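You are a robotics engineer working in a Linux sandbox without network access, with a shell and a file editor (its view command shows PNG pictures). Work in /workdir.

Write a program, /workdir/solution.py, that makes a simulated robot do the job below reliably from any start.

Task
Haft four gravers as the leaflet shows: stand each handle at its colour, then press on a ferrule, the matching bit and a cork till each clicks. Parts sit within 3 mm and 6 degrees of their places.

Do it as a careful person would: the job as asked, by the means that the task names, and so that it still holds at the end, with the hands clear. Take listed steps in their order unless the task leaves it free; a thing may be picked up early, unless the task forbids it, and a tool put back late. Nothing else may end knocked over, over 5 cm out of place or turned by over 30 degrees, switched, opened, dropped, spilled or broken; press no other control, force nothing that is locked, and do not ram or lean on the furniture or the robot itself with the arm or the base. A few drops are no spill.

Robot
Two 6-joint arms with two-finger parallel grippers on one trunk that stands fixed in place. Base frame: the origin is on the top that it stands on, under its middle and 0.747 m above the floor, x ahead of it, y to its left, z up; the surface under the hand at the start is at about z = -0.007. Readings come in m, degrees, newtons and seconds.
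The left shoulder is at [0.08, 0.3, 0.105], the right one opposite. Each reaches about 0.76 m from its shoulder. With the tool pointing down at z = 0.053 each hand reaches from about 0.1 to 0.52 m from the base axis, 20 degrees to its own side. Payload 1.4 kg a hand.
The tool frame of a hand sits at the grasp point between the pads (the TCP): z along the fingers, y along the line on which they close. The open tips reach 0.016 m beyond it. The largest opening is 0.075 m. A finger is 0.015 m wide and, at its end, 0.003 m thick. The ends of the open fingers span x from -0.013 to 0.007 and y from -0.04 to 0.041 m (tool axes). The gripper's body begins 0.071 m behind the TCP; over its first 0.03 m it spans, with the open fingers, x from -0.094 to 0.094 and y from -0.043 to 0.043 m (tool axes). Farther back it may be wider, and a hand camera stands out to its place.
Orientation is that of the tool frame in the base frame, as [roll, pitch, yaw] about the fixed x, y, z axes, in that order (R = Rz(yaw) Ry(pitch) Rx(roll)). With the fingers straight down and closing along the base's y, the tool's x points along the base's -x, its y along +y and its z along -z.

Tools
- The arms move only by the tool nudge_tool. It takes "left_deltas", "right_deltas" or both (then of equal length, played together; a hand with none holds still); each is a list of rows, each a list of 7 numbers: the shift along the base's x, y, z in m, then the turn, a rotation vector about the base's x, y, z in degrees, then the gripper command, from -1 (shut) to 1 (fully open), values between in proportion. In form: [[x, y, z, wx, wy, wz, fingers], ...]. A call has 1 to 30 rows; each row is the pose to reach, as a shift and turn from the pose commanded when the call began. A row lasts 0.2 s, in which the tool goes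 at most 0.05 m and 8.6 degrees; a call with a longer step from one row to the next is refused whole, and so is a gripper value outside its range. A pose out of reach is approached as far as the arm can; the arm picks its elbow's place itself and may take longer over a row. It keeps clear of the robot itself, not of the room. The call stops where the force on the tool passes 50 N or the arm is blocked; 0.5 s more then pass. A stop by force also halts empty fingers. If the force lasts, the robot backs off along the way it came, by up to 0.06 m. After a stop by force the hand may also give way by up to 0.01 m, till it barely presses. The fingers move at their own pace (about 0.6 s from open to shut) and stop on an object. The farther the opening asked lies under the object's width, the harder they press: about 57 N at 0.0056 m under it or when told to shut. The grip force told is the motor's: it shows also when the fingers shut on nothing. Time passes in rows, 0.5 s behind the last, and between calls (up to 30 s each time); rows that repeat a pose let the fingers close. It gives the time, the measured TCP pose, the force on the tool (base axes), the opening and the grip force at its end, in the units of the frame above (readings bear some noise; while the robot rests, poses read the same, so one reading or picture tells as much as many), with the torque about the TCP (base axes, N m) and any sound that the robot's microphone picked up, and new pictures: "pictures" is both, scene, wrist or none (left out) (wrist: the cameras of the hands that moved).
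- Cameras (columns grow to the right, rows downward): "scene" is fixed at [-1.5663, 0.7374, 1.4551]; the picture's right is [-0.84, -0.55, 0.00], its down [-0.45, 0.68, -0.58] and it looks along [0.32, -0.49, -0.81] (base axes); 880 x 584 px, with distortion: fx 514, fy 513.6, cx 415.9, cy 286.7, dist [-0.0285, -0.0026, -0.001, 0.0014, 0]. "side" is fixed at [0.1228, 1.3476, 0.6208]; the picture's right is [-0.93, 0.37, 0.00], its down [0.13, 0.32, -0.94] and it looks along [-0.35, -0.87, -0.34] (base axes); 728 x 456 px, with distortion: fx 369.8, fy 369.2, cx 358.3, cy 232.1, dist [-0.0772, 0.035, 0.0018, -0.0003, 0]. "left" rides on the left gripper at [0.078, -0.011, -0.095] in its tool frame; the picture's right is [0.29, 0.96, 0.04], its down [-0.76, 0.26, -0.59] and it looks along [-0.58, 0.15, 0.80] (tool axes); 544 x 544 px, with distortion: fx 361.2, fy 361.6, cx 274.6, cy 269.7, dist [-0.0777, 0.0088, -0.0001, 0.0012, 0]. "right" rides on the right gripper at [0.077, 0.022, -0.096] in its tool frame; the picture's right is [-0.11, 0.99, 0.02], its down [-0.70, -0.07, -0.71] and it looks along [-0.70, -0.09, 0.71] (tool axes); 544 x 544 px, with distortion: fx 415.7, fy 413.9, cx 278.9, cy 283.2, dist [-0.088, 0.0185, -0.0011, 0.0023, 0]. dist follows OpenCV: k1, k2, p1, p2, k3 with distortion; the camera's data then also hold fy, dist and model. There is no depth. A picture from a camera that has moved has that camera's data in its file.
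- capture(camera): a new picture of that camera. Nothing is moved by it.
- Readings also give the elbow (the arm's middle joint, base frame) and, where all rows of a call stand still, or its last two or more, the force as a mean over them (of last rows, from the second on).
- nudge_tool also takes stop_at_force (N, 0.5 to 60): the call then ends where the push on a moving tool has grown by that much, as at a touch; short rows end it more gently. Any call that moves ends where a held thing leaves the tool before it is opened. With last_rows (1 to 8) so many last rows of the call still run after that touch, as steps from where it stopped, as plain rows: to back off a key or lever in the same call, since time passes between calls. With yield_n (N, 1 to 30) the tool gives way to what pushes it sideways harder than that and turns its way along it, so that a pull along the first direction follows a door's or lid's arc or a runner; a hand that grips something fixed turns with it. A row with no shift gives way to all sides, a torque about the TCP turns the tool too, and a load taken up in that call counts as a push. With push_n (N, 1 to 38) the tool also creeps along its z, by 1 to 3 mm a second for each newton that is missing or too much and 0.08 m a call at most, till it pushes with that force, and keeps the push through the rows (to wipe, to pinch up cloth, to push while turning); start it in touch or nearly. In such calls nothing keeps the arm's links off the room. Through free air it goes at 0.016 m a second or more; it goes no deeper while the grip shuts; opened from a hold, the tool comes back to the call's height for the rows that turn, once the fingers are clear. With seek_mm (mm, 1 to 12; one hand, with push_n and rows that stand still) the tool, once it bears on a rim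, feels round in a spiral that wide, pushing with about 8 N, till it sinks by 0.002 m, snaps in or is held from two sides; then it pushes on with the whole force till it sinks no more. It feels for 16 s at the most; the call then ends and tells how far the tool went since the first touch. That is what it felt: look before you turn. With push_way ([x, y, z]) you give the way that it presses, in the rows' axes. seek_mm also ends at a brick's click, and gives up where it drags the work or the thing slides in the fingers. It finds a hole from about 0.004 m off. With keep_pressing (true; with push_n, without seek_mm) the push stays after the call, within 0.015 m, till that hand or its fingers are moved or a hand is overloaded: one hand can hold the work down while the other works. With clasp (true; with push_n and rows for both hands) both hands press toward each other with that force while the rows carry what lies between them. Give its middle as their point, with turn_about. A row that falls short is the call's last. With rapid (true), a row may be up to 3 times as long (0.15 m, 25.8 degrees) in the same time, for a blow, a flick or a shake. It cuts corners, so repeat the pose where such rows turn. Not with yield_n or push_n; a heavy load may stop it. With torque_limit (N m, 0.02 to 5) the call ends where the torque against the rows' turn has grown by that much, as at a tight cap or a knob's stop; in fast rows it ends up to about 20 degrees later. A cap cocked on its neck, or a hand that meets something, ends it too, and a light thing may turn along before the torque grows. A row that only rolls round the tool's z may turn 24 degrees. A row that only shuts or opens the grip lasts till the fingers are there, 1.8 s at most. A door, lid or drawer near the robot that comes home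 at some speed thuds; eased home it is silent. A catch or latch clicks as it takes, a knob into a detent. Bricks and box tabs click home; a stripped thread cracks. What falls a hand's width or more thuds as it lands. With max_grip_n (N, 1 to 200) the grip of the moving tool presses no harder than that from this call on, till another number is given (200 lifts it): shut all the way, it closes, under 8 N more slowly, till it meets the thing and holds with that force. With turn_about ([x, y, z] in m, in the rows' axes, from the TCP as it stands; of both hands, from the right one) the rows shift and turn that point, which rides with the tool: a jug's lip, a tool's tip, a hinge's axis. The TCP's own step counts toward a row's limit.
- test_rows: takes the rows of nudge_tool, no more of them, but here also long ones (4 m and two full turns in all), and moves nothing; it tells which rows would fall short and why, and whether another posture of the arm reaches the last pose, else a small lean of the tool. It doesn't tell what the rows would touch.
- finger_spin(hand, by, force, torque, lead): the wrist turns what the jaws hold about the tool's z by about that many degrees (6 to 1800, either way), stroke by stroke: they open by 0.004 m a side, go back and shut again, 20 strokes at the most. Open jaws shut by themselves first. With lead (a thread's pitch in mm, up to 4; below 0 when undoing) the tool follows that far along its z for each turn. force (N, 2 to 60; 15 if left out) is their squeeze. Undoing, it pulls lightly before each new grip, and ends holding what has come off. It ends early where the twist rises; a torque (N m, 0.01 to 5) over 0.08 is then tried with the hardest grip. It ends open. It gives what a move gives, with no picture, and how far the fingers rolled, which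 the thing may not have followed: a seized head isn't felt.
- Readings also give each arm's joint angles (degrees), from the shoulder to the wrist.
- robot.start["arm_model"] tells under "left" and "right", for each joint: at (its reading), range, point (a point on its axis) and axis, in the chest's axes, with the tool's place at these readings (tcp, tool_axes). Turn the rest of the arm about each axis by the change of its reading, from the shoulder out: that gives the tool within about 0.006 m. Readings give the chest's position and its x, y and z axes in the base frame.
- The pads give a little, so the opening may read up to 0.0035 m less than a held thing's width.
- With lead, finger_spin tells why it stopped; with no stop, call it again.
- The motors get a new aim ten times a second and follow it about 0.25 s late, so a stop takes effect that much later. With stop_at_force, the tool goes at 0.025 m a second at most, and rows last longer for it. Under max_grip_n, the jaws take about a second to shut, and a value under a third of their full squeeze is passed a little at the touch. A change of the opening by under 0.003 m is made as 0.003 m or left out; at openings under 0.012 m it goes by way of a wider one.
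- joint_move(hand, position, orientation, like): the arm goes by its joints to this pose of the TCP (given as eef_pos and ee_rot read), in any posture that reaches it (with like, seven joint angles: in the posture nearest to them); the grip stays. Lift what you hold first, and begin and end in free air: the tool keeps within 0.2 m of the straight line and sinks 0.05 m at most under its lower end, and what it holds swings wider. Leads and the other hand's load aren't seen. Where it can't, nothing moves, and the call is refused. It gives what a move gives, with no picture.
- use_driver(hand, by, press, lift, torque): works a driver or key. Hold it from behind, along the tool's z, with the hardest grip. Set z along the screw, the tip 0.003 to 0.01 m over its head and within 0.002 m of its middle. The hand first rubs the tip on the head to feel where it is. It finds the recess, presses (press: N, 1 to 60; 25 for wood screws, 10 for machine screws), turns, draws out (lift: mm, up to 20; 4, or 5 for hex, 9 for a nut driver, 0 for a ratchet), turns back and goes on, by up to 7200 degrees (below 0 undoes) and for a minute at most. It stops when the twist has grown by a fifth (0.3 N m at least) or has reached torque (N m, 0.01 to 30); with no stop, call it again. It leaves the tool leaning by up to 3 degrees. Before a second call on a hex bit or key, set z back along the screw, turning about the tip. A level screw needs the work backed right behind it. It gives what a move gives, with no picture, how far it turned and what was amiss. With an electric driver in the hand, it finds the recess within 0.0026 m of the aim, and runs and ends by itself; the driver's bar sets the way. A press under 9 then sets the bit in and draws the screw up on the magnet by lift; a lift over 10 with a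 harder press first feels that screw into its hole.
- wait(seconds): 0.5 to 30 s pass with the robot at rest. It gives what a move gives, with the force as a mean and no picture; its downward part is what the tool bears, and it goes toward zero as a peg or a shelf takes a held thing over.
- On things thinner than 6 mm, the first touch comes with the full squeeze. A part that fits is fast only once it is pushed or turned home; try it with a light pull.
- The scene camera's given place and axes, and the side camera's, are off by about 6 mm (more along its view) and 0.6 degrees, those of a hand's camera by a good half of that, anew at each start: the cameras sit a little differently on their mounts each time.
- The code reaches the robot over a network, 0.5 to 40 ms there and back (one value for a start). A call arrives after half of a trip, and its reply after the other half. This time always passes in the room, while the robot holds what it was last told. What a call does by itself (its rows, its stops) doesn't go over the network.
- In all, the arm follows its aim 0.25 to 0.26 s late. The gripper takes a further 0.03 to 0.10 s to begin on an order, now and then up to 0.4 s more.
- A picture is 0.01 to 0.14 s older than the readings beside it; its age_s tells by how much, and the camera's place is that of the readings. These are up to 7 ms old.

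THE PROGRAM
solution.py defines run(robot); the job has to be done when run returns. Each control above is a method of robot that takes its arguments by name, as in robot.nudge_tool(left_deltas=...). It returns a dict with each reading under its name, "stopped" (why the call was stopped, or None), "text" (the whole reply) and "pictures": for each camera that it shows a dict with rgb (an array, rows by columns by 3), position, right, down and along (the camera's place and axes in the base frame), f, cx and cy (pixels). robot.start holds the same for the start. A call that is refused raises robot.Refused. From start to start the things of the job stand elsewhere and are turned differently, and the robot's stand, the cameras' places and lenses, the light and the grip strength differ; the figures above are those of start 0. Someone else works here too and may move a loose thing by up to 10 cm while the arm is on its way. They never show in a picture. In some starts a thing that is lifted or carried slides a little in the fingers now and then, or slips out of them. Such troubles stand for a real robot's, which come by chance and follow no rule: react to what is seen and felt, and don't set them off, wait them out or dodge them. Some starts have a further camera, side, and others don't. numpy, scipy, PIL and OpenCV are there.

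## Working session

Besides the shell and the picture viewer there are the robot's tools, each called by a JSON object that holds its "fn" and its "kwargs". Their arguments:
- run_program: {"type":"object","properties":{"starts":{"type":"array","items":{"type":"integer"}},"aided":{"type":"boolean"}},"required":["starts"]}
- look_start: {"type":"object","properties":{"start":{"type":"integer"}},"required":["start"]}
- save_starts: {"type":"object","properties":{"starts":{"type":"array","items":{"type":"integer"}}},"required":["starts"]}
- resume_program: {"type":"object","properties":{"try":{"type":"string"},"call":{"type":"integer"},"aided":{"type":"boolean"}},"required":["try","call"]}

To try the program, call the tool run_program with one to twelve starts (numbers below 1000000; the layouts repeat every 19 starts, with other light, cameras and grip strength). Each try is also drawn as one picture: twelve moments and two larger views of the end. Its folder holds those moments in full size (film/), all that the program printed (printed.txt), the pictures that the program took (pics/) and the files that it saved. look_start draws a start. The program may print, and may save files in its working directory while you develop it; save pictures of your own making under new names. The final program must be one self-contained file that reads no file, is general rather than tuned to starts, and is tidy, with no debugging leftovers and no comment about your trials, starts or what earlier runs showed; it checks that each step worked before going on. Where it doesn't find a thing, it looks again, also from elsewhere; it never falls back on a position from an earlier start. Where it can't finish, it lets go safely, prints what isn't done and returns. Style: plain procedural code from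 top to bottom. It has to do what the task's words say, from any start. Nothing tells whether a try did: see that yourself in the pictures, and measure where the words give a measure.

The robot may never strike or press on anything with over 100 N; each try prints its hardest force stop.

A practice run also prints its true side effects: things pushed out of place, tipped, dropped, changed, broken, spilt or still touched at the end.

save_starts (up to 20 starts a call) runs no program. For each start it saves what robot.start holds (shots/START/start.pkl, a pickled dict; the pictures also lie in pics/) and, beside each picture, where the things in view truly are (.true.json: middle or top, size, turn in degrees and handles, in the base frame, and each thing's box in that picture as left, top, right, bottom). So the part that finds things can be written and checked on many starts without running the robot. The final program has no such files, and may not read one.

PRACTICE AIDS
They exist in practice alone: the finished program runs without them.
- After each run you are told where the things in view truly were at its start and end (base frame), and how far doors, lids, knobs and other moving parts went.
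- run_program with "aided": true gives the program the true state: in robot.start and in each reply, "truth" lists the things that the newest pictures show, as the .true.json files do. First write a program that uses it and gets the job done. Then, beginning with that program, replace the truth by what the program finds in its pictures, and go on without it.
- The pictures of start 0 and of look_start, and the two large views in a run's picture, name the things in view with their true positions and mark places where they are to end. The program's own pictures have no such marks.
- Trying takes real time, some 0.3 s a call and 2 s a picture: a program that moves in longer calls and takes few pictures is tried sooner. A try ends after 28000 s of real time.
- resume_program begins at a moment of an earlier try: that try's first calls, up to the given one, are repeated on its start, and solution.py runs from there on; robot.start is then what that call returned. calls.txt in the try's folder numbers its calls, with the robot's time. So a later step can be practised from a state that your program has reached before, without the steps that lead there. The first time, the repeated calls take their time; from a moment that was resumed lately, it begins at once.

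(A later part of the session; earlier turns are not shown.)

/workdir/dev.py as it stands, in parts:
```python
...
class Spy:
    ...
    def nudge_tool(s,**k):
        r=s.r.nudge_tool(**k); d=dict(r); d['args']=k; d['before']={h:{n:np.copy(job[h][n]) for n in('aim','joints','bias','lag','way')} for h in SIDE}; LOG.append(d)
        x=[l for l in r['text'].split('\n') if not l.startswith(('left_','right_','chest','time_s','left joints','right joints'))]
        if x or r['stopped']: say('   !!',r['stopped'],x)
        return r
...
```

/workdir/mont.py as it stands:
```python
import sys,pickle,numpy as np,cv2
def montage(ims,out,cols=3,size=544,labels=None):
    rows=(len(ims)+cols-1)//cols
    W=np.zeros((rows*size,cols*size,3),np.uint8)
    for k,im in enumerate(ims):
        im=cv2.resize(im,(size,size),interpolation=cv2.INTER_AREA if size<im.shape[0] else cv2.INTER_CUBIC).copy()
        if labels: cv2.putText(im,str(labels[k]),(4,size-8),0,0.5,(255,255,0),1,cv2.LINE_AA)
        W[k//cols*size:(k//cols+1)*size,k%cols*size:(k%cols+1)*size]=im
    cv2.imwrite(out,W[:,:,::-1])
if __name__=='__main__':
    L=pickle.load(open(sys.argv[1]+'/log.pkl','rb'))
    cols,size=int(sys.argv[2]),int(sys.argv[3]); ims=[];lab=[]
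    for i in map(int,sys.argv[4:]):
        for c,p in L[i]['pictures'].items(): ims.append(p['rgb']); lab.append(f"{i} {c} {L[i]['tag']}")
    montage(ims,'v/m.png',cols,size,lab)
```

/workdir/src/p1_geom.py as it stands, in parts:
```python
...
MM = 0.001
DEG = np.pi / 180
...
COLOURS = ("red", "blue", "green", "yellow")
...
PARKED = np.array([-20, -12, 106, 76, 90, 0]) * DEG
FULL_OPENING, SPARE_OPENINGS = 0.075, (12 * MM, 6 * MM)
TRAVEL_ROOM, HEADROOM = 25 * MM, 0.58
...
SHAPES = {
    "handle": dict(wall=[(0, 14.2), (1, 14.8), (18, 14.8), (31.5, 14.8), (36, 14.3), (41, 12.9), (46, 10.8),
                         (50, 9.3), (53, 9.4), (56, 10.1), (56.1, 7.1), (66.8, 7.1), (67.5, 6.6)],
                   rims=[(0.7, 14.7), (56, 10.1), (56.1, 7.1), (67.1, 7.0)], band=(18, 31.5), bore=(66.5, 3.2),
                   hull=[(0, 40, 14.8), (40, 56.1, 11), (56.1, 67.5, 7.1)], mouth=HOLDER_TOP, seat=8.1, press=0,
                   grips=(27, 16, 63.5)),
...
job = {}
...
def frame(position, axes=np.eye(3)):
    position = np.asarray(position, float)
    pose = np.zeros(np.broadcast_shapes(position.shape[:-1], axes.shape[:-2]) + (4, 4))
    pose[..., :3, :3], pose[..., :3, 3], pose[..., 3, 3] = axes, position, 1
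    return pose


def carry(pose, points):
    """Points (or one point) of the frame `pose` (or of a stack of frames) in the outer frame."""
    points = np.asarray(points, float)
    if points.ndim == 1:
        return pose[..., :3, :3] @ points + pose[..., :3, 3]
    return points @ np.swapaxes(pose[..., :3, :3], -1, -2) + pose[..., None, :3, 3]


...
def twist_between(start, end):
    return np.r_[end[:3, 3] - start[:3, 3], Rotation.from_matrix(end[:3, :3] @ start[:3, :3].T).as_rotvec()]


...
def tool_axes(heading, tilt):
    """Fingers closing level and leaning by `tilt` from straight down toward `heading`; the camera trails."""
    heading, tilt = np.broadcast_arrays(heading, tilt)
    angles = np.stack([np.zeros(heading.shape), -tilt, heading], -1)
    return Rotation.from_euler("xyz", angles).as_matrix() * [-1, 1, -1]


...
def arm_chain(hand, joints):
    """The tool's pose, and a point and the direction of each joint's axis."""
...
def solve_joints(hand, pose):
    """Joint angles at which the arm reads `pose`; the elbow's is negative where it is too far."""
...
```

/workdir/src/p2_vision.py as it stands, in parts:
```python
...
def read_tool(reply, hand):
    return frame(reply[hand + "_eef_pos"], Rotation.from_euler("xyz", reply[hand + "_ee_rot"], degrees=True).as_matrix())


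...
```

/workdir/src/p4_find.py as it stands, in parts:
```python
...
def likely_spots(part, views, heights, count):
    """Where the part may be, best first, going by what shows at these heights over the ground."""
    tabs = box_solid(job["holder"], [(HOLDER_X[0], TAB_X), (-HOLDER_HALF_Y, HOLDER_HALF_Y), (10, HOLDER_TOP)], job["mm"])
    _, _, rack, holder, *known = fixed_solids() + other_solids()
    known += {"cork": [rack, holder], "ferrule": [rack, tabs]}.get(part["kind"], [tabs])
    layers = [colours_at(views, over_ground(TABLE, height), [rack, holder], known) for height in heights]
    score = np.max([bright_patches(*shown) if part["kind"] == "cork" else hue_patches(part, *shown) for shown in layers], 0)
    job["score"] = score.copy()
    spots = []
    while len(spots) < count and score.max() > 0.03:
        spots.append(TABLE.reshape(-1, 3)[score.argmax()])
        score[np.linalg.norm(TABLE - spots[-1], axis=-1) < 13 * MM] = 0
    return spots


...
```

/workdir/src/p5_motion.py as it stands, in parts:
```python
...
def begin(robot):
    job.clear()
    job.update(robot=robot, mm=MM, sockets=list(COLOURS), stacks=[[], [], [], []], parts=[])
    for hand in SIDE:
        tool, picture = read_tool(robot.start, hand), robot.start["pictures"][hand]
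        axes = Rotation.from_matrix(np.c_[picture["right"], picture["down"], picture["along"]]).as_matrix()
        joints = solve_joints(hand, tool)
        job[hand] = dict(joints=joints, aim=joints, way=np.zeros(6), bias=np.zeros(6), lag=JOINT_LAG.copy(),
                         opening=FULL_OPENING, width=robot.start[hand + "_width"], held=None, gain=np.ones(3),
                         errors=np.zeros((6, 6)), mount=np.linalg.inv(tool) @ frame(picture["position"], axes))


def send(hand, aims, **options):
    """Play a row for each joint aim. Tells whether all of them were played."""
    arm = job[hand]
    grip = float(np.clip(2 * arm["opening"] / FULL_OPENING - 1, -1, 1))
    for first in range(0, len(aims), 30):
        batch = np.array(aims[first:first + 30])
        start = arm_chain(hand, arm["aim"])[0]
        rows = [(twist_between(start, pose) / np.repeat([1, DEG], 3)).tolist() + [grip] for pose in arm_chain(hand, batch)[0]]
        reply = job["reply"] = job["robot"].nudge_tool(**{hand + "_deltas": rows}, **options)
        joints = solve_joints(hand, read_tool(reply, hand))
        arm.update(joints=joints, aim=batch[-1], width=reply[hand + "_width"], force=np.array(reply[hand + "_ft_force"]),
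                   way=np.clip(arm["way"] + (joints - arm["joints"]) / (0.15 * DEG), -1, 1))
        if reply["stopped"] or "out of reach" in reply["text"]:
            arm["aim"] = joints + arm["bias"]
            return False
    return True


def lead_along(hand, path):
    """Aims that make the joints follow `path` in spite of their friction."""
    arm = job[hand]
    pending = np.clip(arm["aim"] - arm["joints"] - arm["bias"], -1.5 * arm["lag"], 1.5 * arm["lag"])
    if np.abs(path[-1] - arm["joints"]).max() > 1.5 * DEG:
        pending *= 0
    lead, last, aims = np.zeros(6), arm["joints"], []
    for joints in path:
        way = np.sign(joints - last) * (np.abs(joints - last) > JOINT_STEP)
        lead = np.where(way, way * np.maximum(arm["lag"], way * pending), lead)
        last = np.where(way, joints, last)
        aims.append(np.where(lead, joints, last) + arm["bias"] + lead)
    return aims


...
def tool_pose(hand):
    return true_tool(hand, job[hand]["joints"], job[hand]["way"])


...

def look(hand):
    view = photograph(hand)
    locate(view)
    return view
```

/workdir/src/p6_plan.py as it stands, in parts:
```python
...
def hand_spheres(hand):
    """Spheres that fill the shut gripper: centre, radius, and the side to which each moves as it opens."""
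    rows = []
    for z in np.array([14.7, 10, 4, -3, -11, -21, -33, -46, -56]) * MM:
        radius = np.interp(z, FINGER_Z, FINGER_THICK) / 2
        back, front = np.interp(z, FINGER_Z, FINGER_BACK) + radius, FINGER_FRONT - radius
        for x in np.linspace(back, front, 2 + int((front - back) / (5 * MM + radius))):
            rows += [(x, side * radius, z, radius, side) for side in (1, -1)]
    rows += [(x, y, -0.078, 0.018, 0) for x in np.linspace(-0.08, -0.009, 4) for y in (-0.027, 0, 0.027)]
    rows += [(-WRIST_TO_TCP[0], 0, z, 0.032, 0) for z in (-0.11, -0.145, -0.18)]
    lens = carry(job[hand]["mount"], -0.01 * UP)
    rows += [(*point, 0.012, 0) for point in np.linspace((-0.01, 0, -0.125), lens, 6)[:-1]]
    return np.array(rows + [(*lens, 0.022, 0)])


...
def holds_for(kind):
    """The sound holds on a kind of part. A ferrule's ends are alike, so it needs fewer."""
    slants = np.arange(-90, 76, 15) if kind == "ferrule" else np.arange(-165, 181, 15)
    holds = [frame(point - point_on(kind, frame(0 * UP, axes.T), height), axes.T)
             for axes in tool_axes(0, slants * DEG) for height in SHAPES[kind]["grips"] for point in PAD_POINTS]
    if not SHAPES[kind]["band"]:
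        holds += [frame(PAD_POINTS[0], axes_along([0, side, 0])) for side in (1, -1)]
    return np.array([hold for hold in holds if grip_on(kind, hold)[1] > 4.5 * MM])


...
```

```bash
cd /workdir && cat t13.py t10.py t8.py m2.py; cat runs/008_start0/say.txt | cut -c1-200 | head -120
```

```text
import lib
from lib import *
def synth(st,rng):
    T=truth_of(st)
    b=[t for t in T if 'parts board' in t['name']]; h=[t for t in T if 'holder' in t['name']]; l=[t for t in T if 'leaflet' in t['name']]
    if b: b=b[0]; mm=b['size'][0]/483; z=b['centre'][2]-b['size'][2]/2+BOARD_THICK*mm
    else: b=h[0]; mm=b['size'][0]/216.4; z=b['centre'][2]-b['size'][2]/2
    board=frame([*b['centre'][:2],z],turn((b['yaw']+90)*DEG*UP))
    job.clear(); job.update(mm=mm,board=board,holder=board,sockets=list(COLOURS),stacks=[[],[],[],[]],parts=[],failures=[])
    c=carry(np.linalg.inv(board),l[0]['centre']) if l else np.array([.16+.0965,0,0])
    job['leaflet']=board@frame([c[0]-.0965,c[1],-.006],turn([0,-LEAFLET_SLOPE,0]))
    J=pickle.load(open('cal0.pkl','rb'))[0]
    for hd in SIDE: job[hd]=dict(mount=J[hd]['mount'],errors=J[hd]['errors']*rng.normal(size=(6,6)),joints=PARKED.copy(),way=np.zeros(6),held=None,width=.03,opening=.03)
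    for p in truth_parts(T):
        t=p['tilt']*DEG; a=(p['yaw']+rng.choice([-90,90]))*DEG
        if 30<p['tilt']<70: a=(b['yaw']-90)*DEG
        p['pose']=frame(p['pose'][:3,3],axes_along([np.sin(t)*np.cos(a),np.sin(t)*np.sin(a),np.cos(t)]))
        if p['kind']!='bit' and not 30<p['tilt']<70: p['pose']=standing_on(p['kind'],over_ground(p['pose'][:3,3],0.),p['pose'][:3,2])
        job['parts'].append(p)
def desc(tool,hold):
    z=tool[:3,2]; return 'phi %4.0f z(%4.0f,%3.0f) y %.1f'%(np.arctan2(-hold[0,2],-hold[2,2])/DEG,np.arctan2(z[1],z[0])/DEG,np.arccos(-z[2])/DEG,hold[1,2])

def do(plan,may,t,tag=''):
    p,h=plan['part'],plan['hand']; hold=np.linalg.inv(plan['tool'])@p['pose']; kind=p['kind']
    job[h].update(width=plan['opening'],opening=plan['opening']); at=(carry(np.linalg.inv(job['board']),p['pose'][:3,3])*1000).round()
    hov=shifted(plan['tool'],hover_height(kind,hold,plan['tool'])*way_out(plan['tool'])); r1=route(h,joints_for(h,hov)); job[h].update(joints=joints_for(h,hov),held=p,hold=hold)
    g=choose_goal(h,may); c,tool,i=g['cost'],g['tool'],g['index']
    r2=route(h,joints_for(h,shifted(tool,.04*UP))) if np.isfinite(c) else []; t=time.process_time()-t
    if plan['cost']>3.2 or not r1 or not r2 or len(sys.argv)==2: print(tag+'%-8s'%name_of(p),at[:2],h[0],'cost %.1f goal %.1f'%(plan['cost'],c),desc(plan['tool'],hold),'->',i,desc(tool,hold)[9:],(np.array(grip_on(kind,hold))*1000).round(),'%.0fs'%t,[int(r*1000) for _,r in r1],[int(r*1000) for _,r in r2],(tool@hold)[:3,2].round(1) if i is None else '')
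    job[h].update(joints=PARKED.copy(),held=None)
    if i is None:
        P=tool@hold; a=P[:3,2]; a=unit(a*[1,1,0]) if abs(a[2])<.7 else np.sign(a[2])*UP; p['pose']=standing_on(kind,over_ground(P[:3,3],0.),a)
    else: p['pose']=seat_pose(kind,i); job['stacks'][i].append(p)
def loose(kind): return [p for p in job['parts'] if p['kind']==kind and not any(p is q for s in job['stacks'] for q in s)]
if __name__=='__main__':
  for st in map(int,sys.argv[1:]):
    rng=np.random.default_rng(st); synth(st%19,rng); print('=====',st,job['board'][:2,3])
    for kind in SHAPES:
        for n in range(10):
            if not loose(kind): break
            if kind=='bit':
                for c in loose('cork'):
                    t=time.process_time()
                    if bare_pick_cost(c,later_obstacles)>bare_pick_cost(c)+3:
                        plan=plan_regrip(c)
                        if np.isfinite(plan['cost']): do(plan,False,t,'EARLY ')
            t=time.process_time(); plan=choose_pick(loose(kind))
            if not np.isfinite(plan['cost']): print('NO PLAN',[(name_of(p),carry(np.linalg.inv(job['board']),p['pose'][:3,3])*1000,job['board'][:3,:3].T@p['pose'][:3,2]) for p in loose(kind)]); [p.update(pose=None,kind='x') for p in loose(kind)]; break
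            do(plan,True,t)
        for i,s in enumerate(job['stacks']):
            if len(s)==list(SHAPES).index(kind): p=dict(kind=kind,colour=None,pose=seat_pose(kind,i)); s.append(p); job['parts'].append(p)
from lib import *
for st in (0,1,4,10,13):
    L,V=load_old(f'004_start{st}')
    ok=calibrate(V); print(st,ok,job['board'][:3,3]*1000,job['mm']*483000,job['leaflet'][:3,3]*1000,twist_between(job['board'],job['holder'])*1000,job['sockets'],job['left']['gain'],job['right']['gain'])
    pickle.dump((dict(job),V),open(f'cal{st}.pkl','wb'))
    montage([np.clip(v['image'],0,255).astype(np.uint8) for v in V],f'v/s{st}.png',4,480,[str(i) for i in range(len(V))])
import lib
from lib import *
_ex=lib.examine
def ex(part,spot,axes,views):
    t=time.process_time(); f=_ex(part,spot,axes,views)
    sc=job['score'][round((spot[0]-.02)/CELL),round((spot[1]+.52)/CELL)]
    print('  ',name_of(part),len(axes),(spot*1000).round(),'sc %.3f'%sc,'%.2f'%f['share'],f.get('found'),f['pose'][:3,2].round(2) if 'pose' in f else '','%.1fs'%(time.process_time()-t)) if .45<f['share']<.75 or (part['kind']=='cork' and f['share']>.45) else 0
    return f
lib.examine=ex
for st in map(int,sys.argv[1:]):
    J,V=pickle.load(open(f'cal{st}.pkl','rb')); job.clear(); job.update(J)
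    job['parts']=[dict(kind=k,colour=c if SHAPES[k]['band'] else None,pose=None) for k in SHAPES for c in COLOURS]
    t=time.process_time(); find_parts(V); print(st,'%.1fs'%(time.process_time()-t),'missing',[name_of(p) for p in job['parts'] if p['pose'] is None])
    #print([(p['pose'][:3,3].round(3).tolist(),p['pose'][:3,2].round(1).tolist(),round(float(p['hole']),1)) for p in job['parts'] if p['kind']=='cork' and p['pose'] is not None])
    #print([(t['centre'],t['tilt'],t['yaw']) for t in truth_of(st) if 'cork' in t['name']])
    cv2.imwrite(f'v/sc{st}.png',cv2.resize(np.clip(job['score'][::-1,::-1]*500,0,255).astype(np.uint8),None,fx=2,fy=2))
    pickle.dump((dict(job),V),open(f'found{st}.pkl','wb'))
import sys,pickle,numpy as np
from mont import montage
L,J=pickle.load(open(sys.argv[1]+'/log.pkl','rb'))[:2]
cols,size=int(sys.argv[2]),int(sys.argv[3]); ims=[];lab=[]; crop=None
for a in sys.argv[4:]:
    if ',' in a: crop=list(map(int,a.split(','))); continue
    lo,hi=(map(int,a.split('-')) if '-' in a else (int(a),int(a)))
    for i in range(lo,min(hi+1,len(L))):
        for c,p in L[i]['pictures'].items():
            im=p['rgb']
            if crop: im=im[crop[1]:crop[1]+crop[2],crop[0]:crop[0]+crop[2]]
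            ims.append(im); lab.append(f"{i} {c}")
montage(ims,'v/m.png',cols,size,lab)
20 True [ 0.34 -0.01  0.01] 0.0009997502740866253
23 pre True 191 259
27 at left t 50.5 tcp [340.04 190.13  47.83] F [-0.7, 0.7, -0.7] [0.0, -0.01, 0.02] w 0.045 0.1 lead [ 0.02  0.02 -0.54  0.59  0.63  0.03]
27 miss [-1.17  0.8  -2.19  2.77  4.73  1.47]
29 shut left t 52.7 tcp [339.77 191.11  48.  ] F [-1.0, 0.8, 0.3] [-0.06, -0.02, -0.04] w 0.0284 56.7 lead [-0.15  0.   -0.47  0.37  0.29 -0.04]
30 held 180 225 [ 0.22  1.22  0.2   1.96 -2.    0.03]
33 lifted 186 226 [-0.02 -0.13  0.   -4.1   0.94 -0.  ] [ 0.27  0.12  0.21  3.19  5.04 52.36]
36 over True 179 226 [-0.04  0.02  0.01  0.82  1.23  0.  ]
38 over True 182 226 [ 0.04 -0.03 -0.08  0.12  1.9   0.01]
38 res [-0.07 -0.22 -0.02]
45 trimmed [ 0.48 -0.14  4.32]
46 lowered [-0.21  0.42 -1.81] [-0.8  0.8  0. ]
47 in-0.019 left t 74.1 tcp [335.41  74.76  55.72] F [1.9, -0.5, 1.2] [0.02, 0.02, -0.05] w 0.0284 56.7 lead [ 0.2  -0.43  0.46 -0.53  0.35  0.04]
50 seated 192 255 [ 5.36 79.87  8.07] [-0.61  0.42]
54 pre True 83 96
56 at left t 87.5 tcp [234.64 116.23  26.24] F [-0.1, 0.3, 1.3] [0.0, 0.02, 0.03] w 0.0335 0.1 lead [-0.22  0.44  0.39 -0.51 -0.82 -0.02]
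56 miss [-0.03 -0.3   0.27 -2.52  0.32  0.43]
58 shut left t 89.8 tcp [235.17 115.62  26.12] F [-0.9, -0.4, 1.3] [0.05, 0.01, 0.01] w 0.0176 57.5 lead [-0.13  0.4   0.34 -0.23 -0.57  0.01]
59 held 58 65 [ 0.46 -0.83 -0.14 -7.52  3.45 -0.02]
62 lifted 50 67 [-0.24 -0.1   0.08 -8.94  7.76 -0.07] [ 1.    0.45  0.44 14.42 17.08 52.35]
65 over True 58 65 [-0.01  0.17  0.08  6.22 -6.33 -0.03]
67 over True 51 64 [-0.17 -0.06 -0.01 -4.37  5.01  0.01]
67 res [ 0.21  0.05 -0.01]
68 trimmed [0.13 0.08 4.95]
69 lowered [ 0.37 -0.06 -0.12] [-0.6  0.9  2.3]
70 push 1 [-1.38  1.59 -7.68 17.63 13.15  2.1 ] [-0.2, 0.3, 0.4] [-0.01, 0.01, 0.01] [-0.    0.69  0.27 -0.25 -0.11  0.11]
71 push 1 [  1.67  -1.15 -10.23   5.44   0.1    2.53] [-1.0, -1.0, 4.3] [0.01, 0.04, 0.01] [ 0.02  0.76  0.92  0.67 -0.15  0.04]
72 push 2 [  2.14  -1.61 -10.74   4.19  -0.99   3.57] [-1.2, -1.2, 8.1] [0.04, 0.03, 0.02] [-0.1   1.1   1.83 -0.51 -0.32  0.01]
73 push 3 [  1.75  -1.49 -11.03   1.53  -3.24   2.14] [-1.8, 0.4, 8.0] [0.01, 0.02, 0.0] [-0.07  1.62  1.37  0.54 -0.17  0.16]
74 push 6 [  1.3   -1.4  -11.38   3.1    1.07   2.95] [-0.3, 0.4, 8.9] [0.01, 0.0, 0.02] [ 0.02  1.8   2.06  2.07 -0.49  0.04]
75 push 10 [  0.39  -1.04 -12.17   3.3    4.6    2.51] [-2.1, 0.4, 11.7] [-0.06, -0.08, 0.01] [ 0.08  2.96  2.66  4.21 -0.81  0.15]
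76 push 14 [ -0.28  -0.94 -13.01   3.62   8.27   3.51] [-0.1, 0.1, 15.7] [-0.06, -0.03, 0.03] [-0.12  3.81  3.71  6.06 -1.14  0.08]
77 push 18 [ -2.21   0.27 -15.38   7.79  15.83   1.72] [-0.8, 1.4, 19.9] [-0.07, -0.06, 0.02] [ 0.01  4.83  4.32  7.85 -1.42  0.32]
78    !! None ['heard: snap']
78 push 22 [ -4.01   1.25 -20.58  15.46  29.35   1.92] [0.0, 1.1, 22.2] [-0.16, -0.11, -0.01] [ 0.09  5.23  5.22  9.6  -1.68  0.21]
80 relax [ -1.1   -1.24 -14.18  -1.48   9.49   1.95] [-1.3  1.6 16.4]
81 relax [ -0.13  -1.97 -12.42  -6.83   2.91   3.05] [-0.9  1.1  7.5]
82 relax [  0.27  -2.25 -11.73  -7.95   1.56   3.42] [-0.1  1.1  2.4]
90 pre True 140 200
94 at right t 142.7 tcp [ 342.2  -208.58   51.39] F [0.0, -0.2, 0.0] [-0.01, 0.03, -0.01] w 0.0306 0.0 lead [-0.17  0.68  0.48 -0.55 -0.01 -0.  ]
94 miss [ 0.2  -0.09 -0.94 -0.81  4.49 -0.89]
96 shut right t 145.0 tcp [ 342.5  -208.63   50.61] F [0.5, 0.2, 0.9] [-0.02, 0.03, -0.04] w 0.0104 57.1 lead [-0.29  0.47  0.52 -0.47 -0.07 -0.06]
97 held 47 90 [ 0.41  0.68 -0.68 14.33 -7.23 -0.04]
100 lifted 66 90 [ 0.06  0.04 -0.    7.   -6.36 -0.07] [ 0.5   0.7   0.32 18.21 13.86 52.35]
104 over True 61 93 [-0.13  0.04  0.    2.5   7.55 -0.06]
107 over True 63 90 [ 0.04 -0.12  0.01 -5.05 -5.29 -0.03]
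107 res [-0.13 -0.04 -0.02]
114 trimmed [0.44 0.02 2.16]
115 lowered [-0.34 -1.46 -5.22] [-0.2 -1.   0.1]
116 push 1 [  0.45   0.47  -7.89 -15.88   1.93   0.36] [0.7, 0.3, 2.0] [0.03, 0.02, -0.01] [-0.02  0.19  1.17 -0.07  0.15  0.16]
117 push 1 [  0.37   0.23 -11.4  -17.24   2.54  -0.48] [0.5, 0.8, 0.3] [0.03, 0.05, 0.01] [-0.1   0.18  1.25 -0.54 -0.02 -0.01]
118 push 2 [  0.8    0.68 -14.13 -13.31  -0.46  -1.15] [0.6, 0.8, 3.7] [0.01, 0.01, -0.02] [-0.03  0.75  1.34  0.35  0.08 -0.01]
119 push 3 [  0.68   0.63 -15.19 -10.89  -1.43   0.2 ] [-0.6, 0.9, 5.7] [0.01, -0.01, -0.03] [0.09 1.19 1.5  0.78 0.28 0.11]
120 push 6 [  0.13  -0.44 -18.7  -15.41   0.69   0.22] [0.1, 1.6, 4.9] [0.02, -0.02, -0.04] [-0.02  1.93  1.42  2.96  0.32  0.07]
121    !! None ['heard: snap']
121 push 10 [  0.15  -0.56 -20.38 -19.12   2.18  -0.19] [-0.7, -0.2, 10.9] [0.13, -0.04, 0.01] [-0.18  3.02  3.04  4.57  0.56 -0.01]
123 relax [  0.36   0.09 -19.7  -13.66  -0.21   0.16] [-0.4 -0.5  6.5]
124 relax [  0.67   0.67 -19.18 -10.74  -1.56   0.78] [-0.6 -0.6  3.9]
125 relax [  0.77   0.97 -18.6   -9.37  -2.14  -0.44] [-1.2 -0.8  0.6]
129 bit 127 200 [ 4.72 79.08 57.74] [-0.02 -0.15]
136 pre True 64 78
140 at left t 207.6 tcp [418.4   41.06  27.58] F [-0.3, 0.7, -0.6] [0.03, -0.04, -0.01] w 0.0346 0.0 lead [-0.07 -0.77 -0.19 -0.33 -0.58 -0.04]
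140 miss [ 0.23  0.06  1.27 -0.26 -0.63  0.82]
142 shut left t 209.8 tcp [417.84  40.8   27.32] F [0.5, -0.7, -0.7] [0.0, 0.0, 0.01] w 0.0151 56.8 lead [ 0.04 -0.75 -0.25 -0.28 -0.43 -0.04]
143 held 27 31 [-0.94 -0.51  0.96 -0.78 -5.72 -0.  ]
146 lifted 30 34 [-0.09 -0.28 -0.36 25.35  6.85  0.35] [ 0.43  0.83  0.23 15.66 20.37 52.35]
150 over True 30 34 [-0.29 -0.23 -0.04  1.21  8.19 -0.02]
152 over True 31 35 [-0.08 -0.06 -0.02  2.38  0.43 -0.01]
152 res [0.16 0.09 0.03]
153 trimmed [-0.56  0.28  3.64]
154 lowered [ 0.83 -0.65 -6.55] [-0.6  0.1 -0.5]
155 push 1 [ -0.58   0.59 -12.6   26.47  37.83   2.33] [0.9, -0.2, 0.0] [-0.01, 0.04, -0.01] [-0.05 -0.43  0.7  -0.8   0.06 -0.04]
156 push 1 [  0.65  -0.22 -15.57  23.11  32.23   1.18] [0.6, -0.7, 2.6] [0.0, 0.0, 0.0] [-0.07 -0.33  1.12 -0.17  0.2   0.03]
157 push 2 [  2.04  -1.27 -16.29  13.54  18.67   1.43] [0.9, 0.1, 4.2] [0.05, 0.01, 0.02] [-0.03  0.44  1.23  0.57  0.47 -0.1 ]
158 push 3 [  3.17  -1.96 -16.42   8.76  11.16   0.91] [0.7, 0.1, 6.1] [0.02, 0.06, 0.0] [ 0.06  0.41  1.58  0.77  0.67 -0.01]
159    !! None ['heard: snap']
159 push 6 [  2.02  -0.76 -17.86  12.73  13.21   2.34] [-0.4, 1.1, 5.9] [-0.05, -0.01, 0.0] [-0.04  1.24  1.48  2.22  1.11 -0.09]
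161 relax [  2.15  -0.8  -17.47  11.51  11.27   3.36] [-0.6  0.   6.3]
162 relax [  2.15  -0.85 -17.11  11.58  11.19   2.63] [0.  0.1 4.2]
163 relax [  2.13  -0.91 -16.74  10.28  10.56   3.27] [-0.4  1.1  0.3]
```

View /workdir/start0/pics/000_left.png

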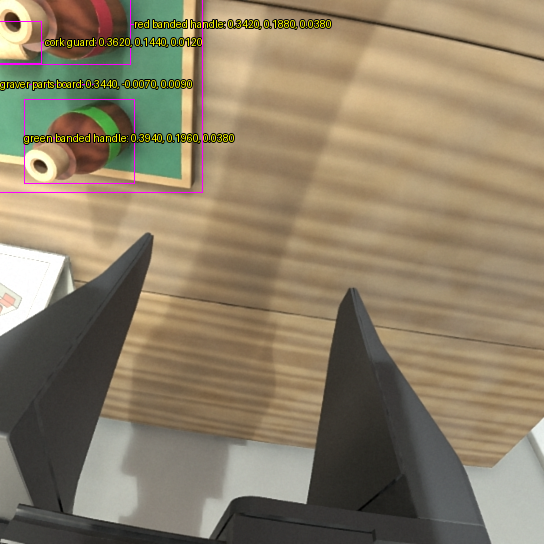

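View /workdir/v/s0.png

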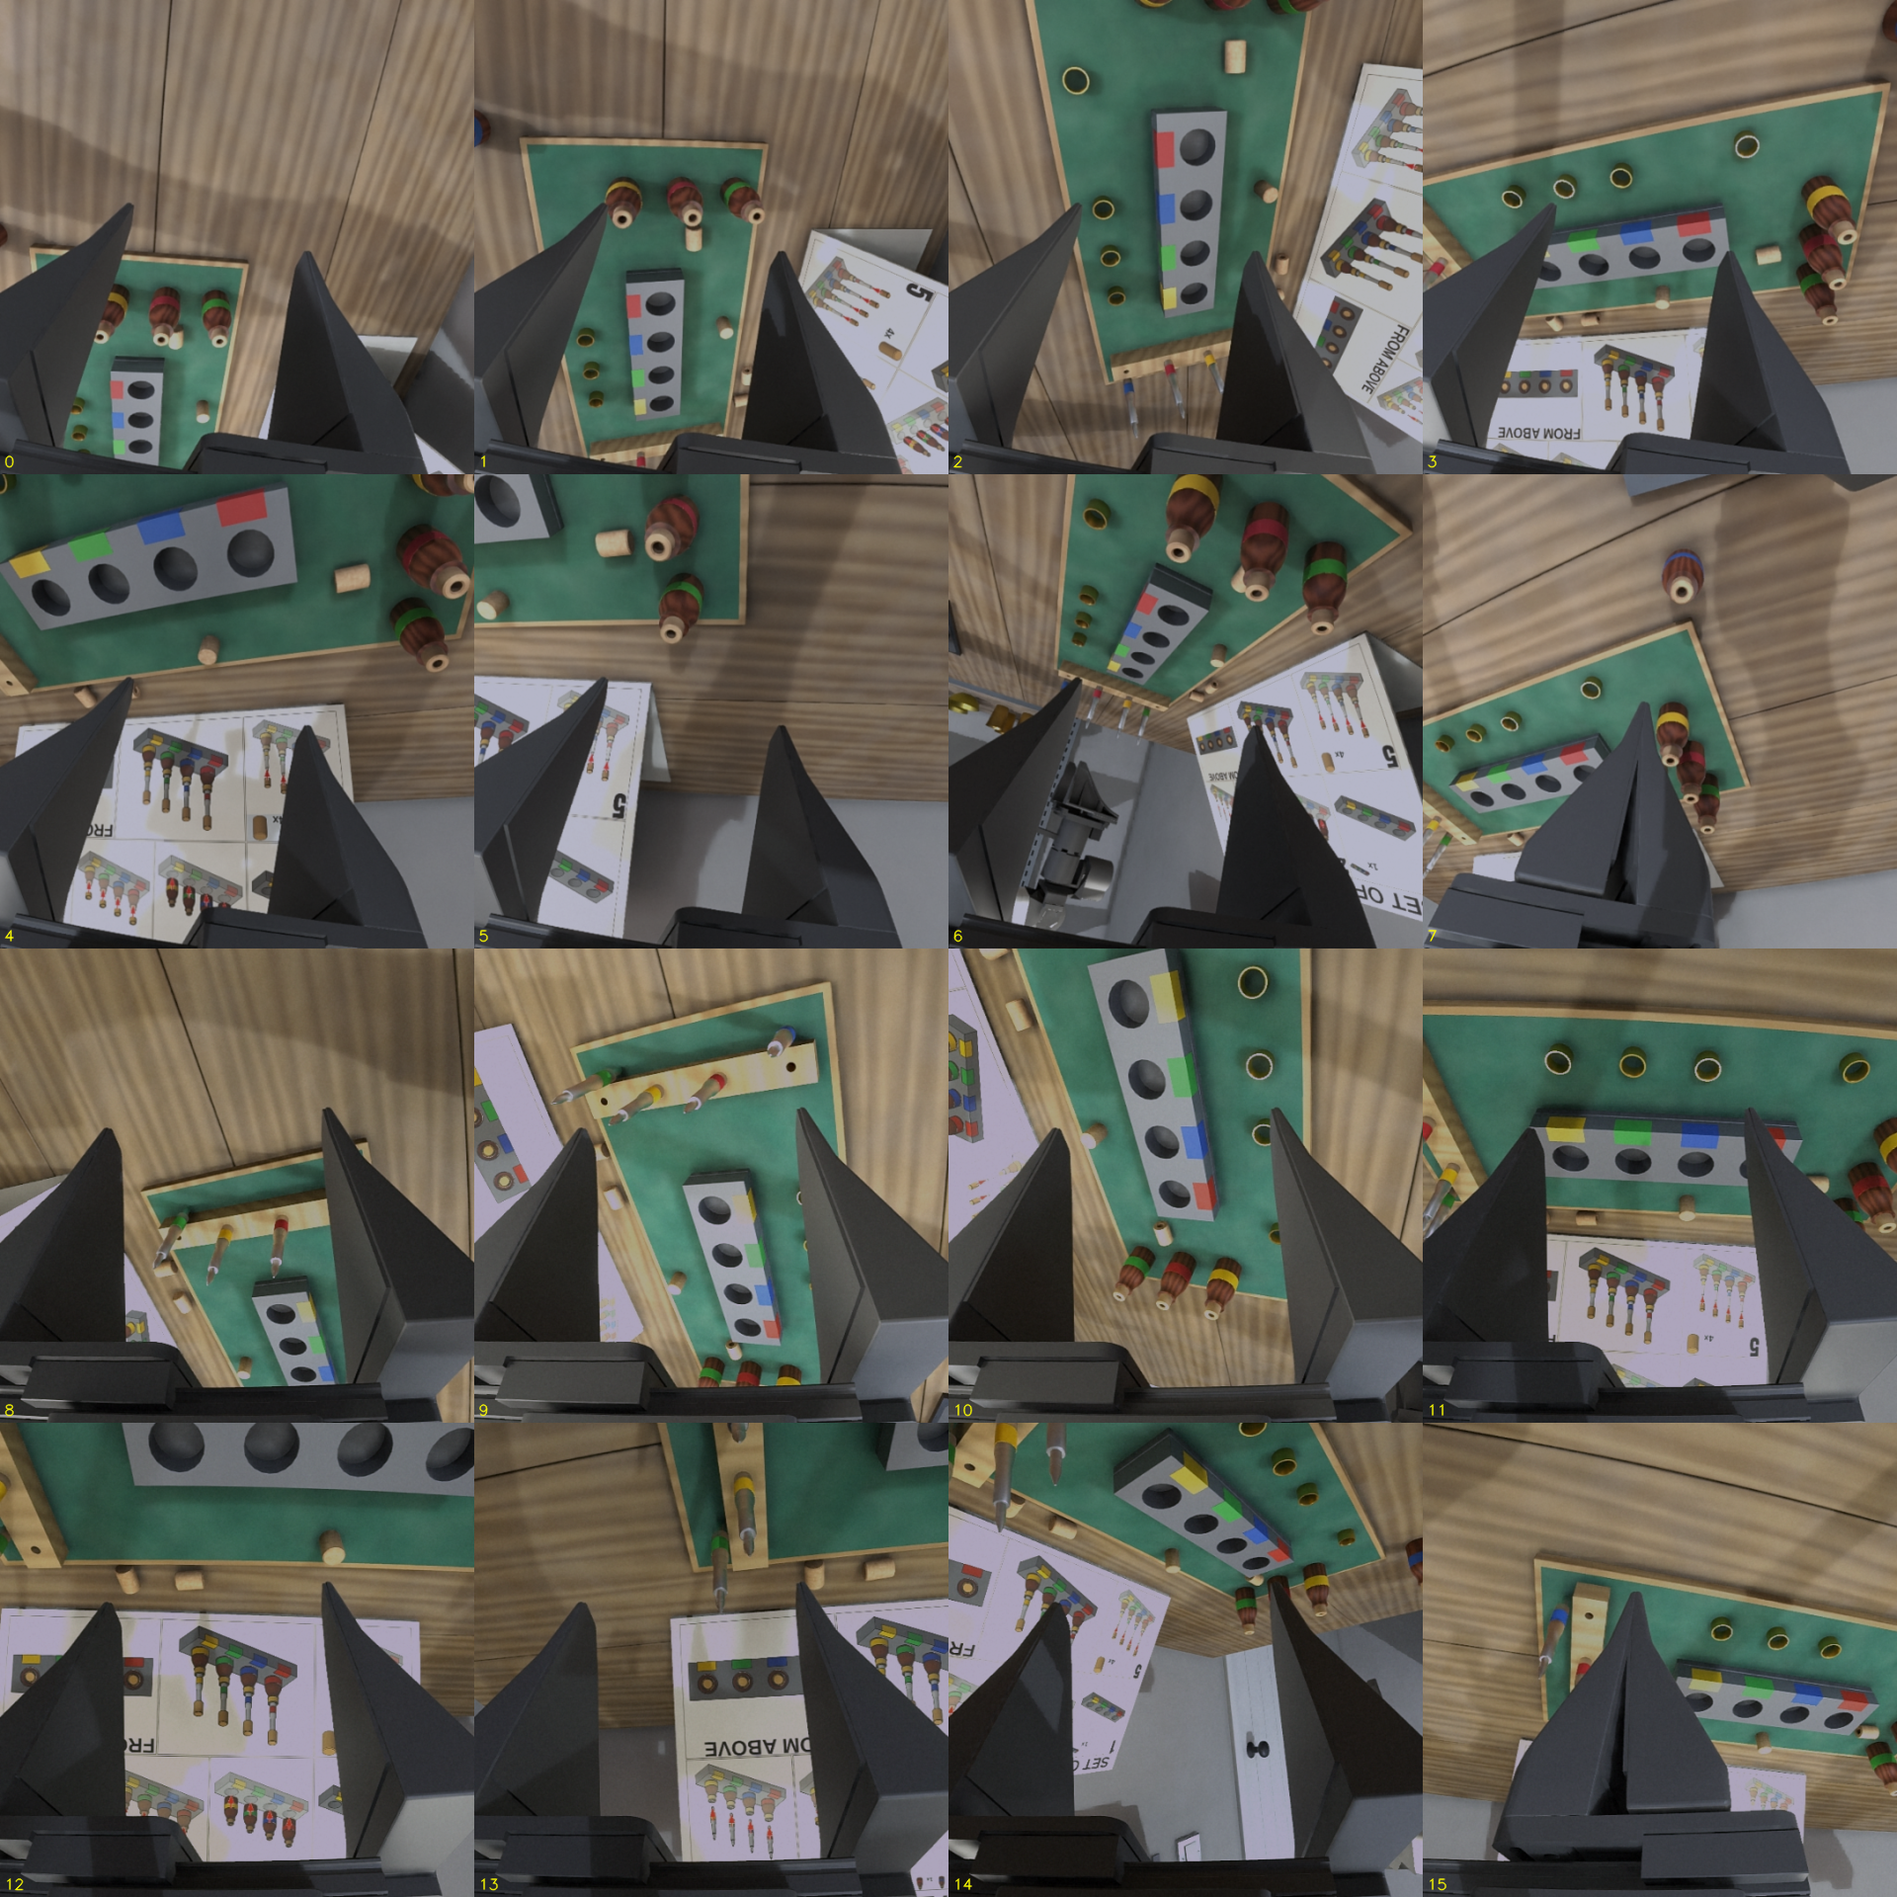

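```bash
cd /workdir && cat lib.py r8.sh mont.py; ls runs; cat runs/008_start0/printed.txt | head
```

```text
import glob,pickle,sys,time
for _f in sorted(glob.glob('/workdir/src/p*.py')): exec(compile(open(_f).read(),_f,'exec'))
from mont import montage
np.set_printoptions(precision=2,suppress=True,linewidth=200)
def given_cam(r,h):
    p=r['pictures'][h]; return frame(p['position'],Rotation.from_matrix(np.c_[p['right'],p['down'],p['along']]).as_matrix())
def overlay(view,pts,box=None,z=1,col=(0,255,255),im=None):
    u=project(view,pts)
    if box is None: x0=y0=0; w=view['image'].shape[0]
    elif box=='auto':
        lo,hi=np.clip(u.min(0),0,543),np.clip(u.max(0),0,543); w=int(max(hi-lo)*1.3+10); x0,y0=((lo+hi)/2-w/2).astype(int); z=400/w
    else: x0,y0,w=box
    im=cv2.warpAffine(view['image'].astype(np.uint8),np.array([[z,0,-x0*z],[0,z,-y0*z]],float),(int(w*z),int(w*z)),flags=cv2.INTER_CUBIC)
    for p in u: cv2.circle(im,tuple(np.round((p-[x0,y0])*z*8).astype(int)),8,col,-1,cv2.LINE_AA,3)
    return im

import json
def truth_of(start):
    T=[]
    for f in sorted(glob.glob(f'/workdir/shots/{start}/pics/*.true.json')):
        for t in json.load(open(f))['things']:
            if not any(t['name']==u['name'] and t['centre']==u['centre'] for u in T): T.append(t)
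    return T
def load_old(run,last=99):
    L=pickle.load(open(f'/workdir/runs/{run}/log.pkl','rb'))
    job.clear(); job.update(mm=MM,sockets=[None]*4,holder_known=False,stacks=[[],[],[],[]],parts=[])
    V=[]
    for i,r in enumerate(L[:last]):
        if i==0 or not r['pictures']: continue
        h=list(r['pictures'])[0]; v=make_view(r,h); v['i']=i
        v['joints']=solve_joints(h,read_tool(r,h)); v['way']=np.clip((v['joints']-solve_joints(h,read_tool(L[i-1],h)))/(.3*DEG),-1,1); V.append(v)
    for h in SIDE:
        m0=np.linalg.inv(read_tool(L[0],h))@given_cam(L[0],h); job[h]=dict(mount=m0,errors=np.zeros((6,6)),gain=np.ones(3))
    return L,V
def truth_parts(T):
    P=[]
    for t in T:
        kind={'handle':'handle','ferrule':'ferrule','bit':'bit','guard':'cork'}.get(t['name'].split()[-1])
        if not kind: continue
        P.append(dict(kind=kind,colour=t['name'].split()[0] if kind in('handle','bit') else None,pose=frame(t['centre']),tilt=t['tilt'],yaw=t['yaw']))
    return P
export OMP_NUM_THREADS=1 OPENBLAS_NUM_THREADS=1; (python t8.py 0 1 4 > o1.txt 2>&1 &  python t8.py 10 13 > o2.txt 2>&1; wait); cat o1.txt o2.txt
import sys,pickle,numpy as np,cv2
def montage(ims,out,cols=3,size=544,labels=None):
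    rows=(len(ims)+cols-1)//cols
    W=np.zeros((rows*size,cols*size,3),np.uint8)
    for k,im in enumerate(ims):
        im=cv2.resize(im,(size,size),interpolation=cv2.INTER_AREA if size<im.shape[0] else cv2.INTER_CUBIC).copy()
        if labels: cv2.putText(im,str(labels[k]),(4,size-8),0,0.5,(255,255,0),1,cv2.LINE_AA)
        W[k//cols*size:(k//cols+1)*size,k%cols*size:(k%cols+1)*size]=im
    cv2.imwrite(out,W[:,:,::-1])
if __name__=='__main__':
    L=pickle.load(open(sys.argv[1]+'/log.pkl','rb'))
    cols,size=int(sys.argv[2]),int(sys.argv[3]); ims=[];lab=[]
    for i in map(int,sys.argv[4:]):
        for c,p in L[i]['pictures'].items(): ims.append(p['rgb']); lab.append(f"{i} {c} {L[i]['tag']}")
    montage(ims,'v/m.png',cols,size,lab)
002_start0
003_start0
004_start0
004_start1
004_start10
004_start13
004_start4
005_start0
006_start0
007_start0
008_start0
008_start19
008_start38
```

```bash
cd /workdir && cp -r src bak/src_b && ls runs/008_start0 runs/008_start0/pics | head -24; head -12 runs/008_start0/calls.txt | cut -c1-160; df -h . | tail -1; cat > t14.py <<'E'
from lib import *
J=pickle.load(open('cal0.pkl','rb'))[0]; job.update(J)
h='left'
Q=[solve_joints(h,frame(p,tool_axes(hd*DEG,tl*DEG)))/DEG for p,hd,tl in (([.22,.04,.165],-20,5),([.3,.2,.18],-70,35),([.18,.2,.165],-30,0))]
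print(np.round(Q))
S=np.array([PARKED/DEG,[12,0,94,84,108,-78],[38,0,94,84,110,-55],[62,16,78,84,110,-35],Q[0],Q[2],Q[1],PARKED/DEG])*DEG
for a,b in zip(S,S[1:]):
    T=arm_chain(h,np.linspace(a,b,20))[0]; c=carry(T,hand_spheres(h)[:,:3]); print(T[-1,:3,3],'minz',c[...,2].min().round(3),'maxx-0.577z',(c[...,0]-.577*c[...,2]).max().round(3),'eye',(T[-1]@job[h]['mount'])[:3,3],(T[-1]@job[h]['mount'])[:3,2], 'trunk',np.hypot(c[...,0],c[...,1]).min().round(3))
E
python t14.py
```

```text
runs/008_start0:
calls.txt
film
film.png
log.pkl
pics
printed.txt
say.txt
solution.py

runs/008_start0/pics:
000_left.json
000_left.png
000_right.json
000_right.png
000_scene.json
000_scene.png
000_side.json
000_side.png
004_left.json
004_left.png
006_left.json
006_left.png
009_left.json
1 1.6 s nudge_tool
2 5.3 s nudge_tool
3 6.0 s nudge_tool
4 8.1 s nudge_tool
5 8.9 s nudge_tool
6 12.2 s nudge_tool
7 12.9 s nudge_tool
8 15.9 s nudge_tool
9 16.6 s nudge_tool
10 19.7 s nudge_tool
11 21.2 s nudge_tool
12 25.0 s nudge_tool
/dev/vda        252G  2.9G   79G   4% /
[[ 55.  12.  81.  82.  93.  35.]
 [ 11. -15. 107.  68.  61. -53.]
 [ 38. -15. 108.  87.  90.   8.]]
[0.34 0.33 0.19] minz 0.146 maxx-0.577z 0.241 eye [0.32 0.39 0.3 ] [ 0.24 -0.31 -0.92] trunk 0.365
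[0.31 0.22 0.19] minz 0.177 maxx-0.577z 0.241 eye [0.28 0.27 0.3 ] [ 0.33 -0.36 -0.87] trunk 0.294
[0.28 0.06 0.18] minz 0.164 maxx-0.577z 0.216 eye [0.24 0.13 0.28] [ 0.35 -0.47 -0.81] trunk 0.217
[0.22 0.04 0.17] minz 0.149 maxx-0.577z 0.189 eye [0.13 0.06 0.25] [ 0.65 -0.08 -0.76] trunk 0.139
[0.18 0.2  0.17] minz 0.15 maxx-0.577z 0.166 eye [0.1  0.23 0.26] [ 0.57 -0.16 -0.81] trunk 0.139
[0.3  0.2  0.18] minz 0.149 maxx-0.577z 0.208 eye [0.25 0.31 0.21] [ 0.46 -0.82 -0.33] trunk 0.245
[0.26 0.37 0.16] minz 0.146 maxx-0.577z 0.215 eye [0.17 0.33 0.24] [ 0.61  0.38 -0.7 ] trunk 0.33
```

```bash
cd /workdir && python - <<'E'
import re
def sub(f,a,b,n=1):
    s=open(f).read(); assert s.count(a)>=1,(f,a); open(f,'w').write(s.replace(a,b) if n==0 else s.replace(a,b,n))
sub('src/p1_geom.py','''FULL_OPENING, SPARE''','''SURVEY = np.array([[12, 0, 94, 84, 108, -78], [38, 0, 94, 84, 110, -55], [62, 16, 78, 84, 110, -35],
                   [55, 12, 81, 82, 93, 35], [38, -15, 108, 86, 90, 8], [11, -15, 107, 68, 61, -53]]) * DEG
FULL_OPENING, SPARE''')
sub('src/p4_find.py','''    job["score"] = score.copy()
''','')
sub('src/p5_motion.py','''    job.update(robot=robot, mm=MM, sockets=list(COLOURS), stacks=[[], [], [], []], parts=[])
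''','''    job.update(robot=robot, mm=MM, holder_known=False, sockets=[None] * 4, stacks=[[], [], [], []], failures=[], clicks=0,
               parts=[dict(kind=kind, colour=colour if shape["band"] else None, pose=None, last=None, sought=False)
                      for kind, shape in SHAPES.items() for colour in COLOURS])
''')
s=open('src/p5_motion.py').read()
a=s.index('def send('); b=s.index('def lead_along')
s=s[:a]+'''def send(hand, aims, **options):
    """Play a row for each joint aim. Tells whether all were played, and nothing slipped out of the fingers."""
    arm = job[hand]
    grip = float(np.clip(2 * arm["opening"] / FULL_OPENING - 1, -1, 1))
    steps = [arm["aim"]]
    for aim in aims:
        twist = twist_between(*arm_chain(hand, [steps[-1], aim])[0])
        count = max(np.linalg.norm(twist[:3]) / 0.048, np.linalg.norm(twist[3:]) / (8.2 * DEG))
        steps += list(np.linspace(steps[-1], aim, 2 + int(count))[1:])
    for first in range(1, len(steps), 30):
        start, *poses = arm_chain(hand, steps[first - 1:first + 30])[0]
        rows = [(twist_between(start, pose) / np.repeat([1, DEG], 3)).tolist() + [grip] for pose in poses]
        reply = job["reply"] = job["robot"].nudge_tool(**{hand + "_deltas": rows}, **options)
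        joints = solve_joints(hand, read_tool(reply, hand))
        arm.update(joints=joints, aim=steps[first - 1 + len(rows)], width=reply[hand + "_width"],
                   way=np.clip(arm["way"] + (joints - arm["joints"]) / (0.15 * DEG), -1, 1))
        job["clicks"] += "snap" in str(reply.get("heard"))
        stopped = reply["stopped"] or "out of reach" in reply["text"]
        slipped = arm["held"] and (arm["width"] < 2 * MM or "left the tool" in str(reply["stopped"]))
        if stopped:
            arm["aim"] = joints + arm["bias"]
        if slipped:
            lose(let_go(hand))
        if stopped or slipped:
            return False
    return True


'''+s[b:]
a=s.index('def look(')
s=s[:a]+'''def let_go(hand):
    """Count the held part as lying where it now is."""
    arm = job[hand]
    part, arm["held"] = arm["held"], None
    part["pose"] = tool_pose(hand) @ arm["hold"]
    return part


def lose(part):
    part.update(pose=None, last=part["pose"][:3, 3], sought=False)
    job["stacks"] = [[other for other in stack if other is not part] for stack in job["stacks"]]
'''
open('src/p5_motion.py','w').write(s)
sub('src/p6_plan.py','(*lens, 0.022, 0)','(*lens, 0.02, 0)')
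sub('src/p6_plan.py','np.arange(-90, 76, 15) if kind == "ferrule" else np.arange(-165, 181, 15)','np.arange(-84, 90, 12) if kind == "ferrule" else np.arange(-168, 181, 12)')
E
grep -rn "left the tool" runs/*/say.txt runs/*/printed.txt | head -3; python - <<'E'
import pickle,glob
for f in glob.glob('/workdir/runs/00[678]*/log.pkl'):
    L=pickle.load(open(f,'rb')); L=L[0] if isinstance(L,tuple) else L
    for i,r in enumerate(L):
        if r.get('stopped'): print(f,i,r['stopped'],'|',r['text'][:300].replace('\n',' / '), r.get('left_width'),r.get('right_width'))
E
```

```text
runs/007_start0/say.txt:49:111    !! stopped in row 6 (right hand): the held thing left the tool; the commanded pose is now the measured one ['heard: thud', 'stopped in row 6 (right hand): the held thing left the tool; the commanded pose is now the measured one']
/workdir/runs/007_start0/log.pkl 111 stopped in row 6 (right hand): the held thing left the tool; the commanded pose is now the measured one | time_s: 162.4 / left_eef_pos: [0.2533, 0.36, 0.1672] / left_ee_rot: [178.6, 9.8, -179.8] / left_ft_force: [1.1, -0.1, 0.6] / left_moment: [0.02, -0.01, -0.03] / left_width: 0.0346 / left_grasp_force: 0.1 / left_joint angles: [-15.0, -14.0, 0.0, 106.3, 77.9, 88.9, -14.6] / left_elbow: [0.0178, 0.2891, 0.3611] / right_ 0.0346 0.0
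```

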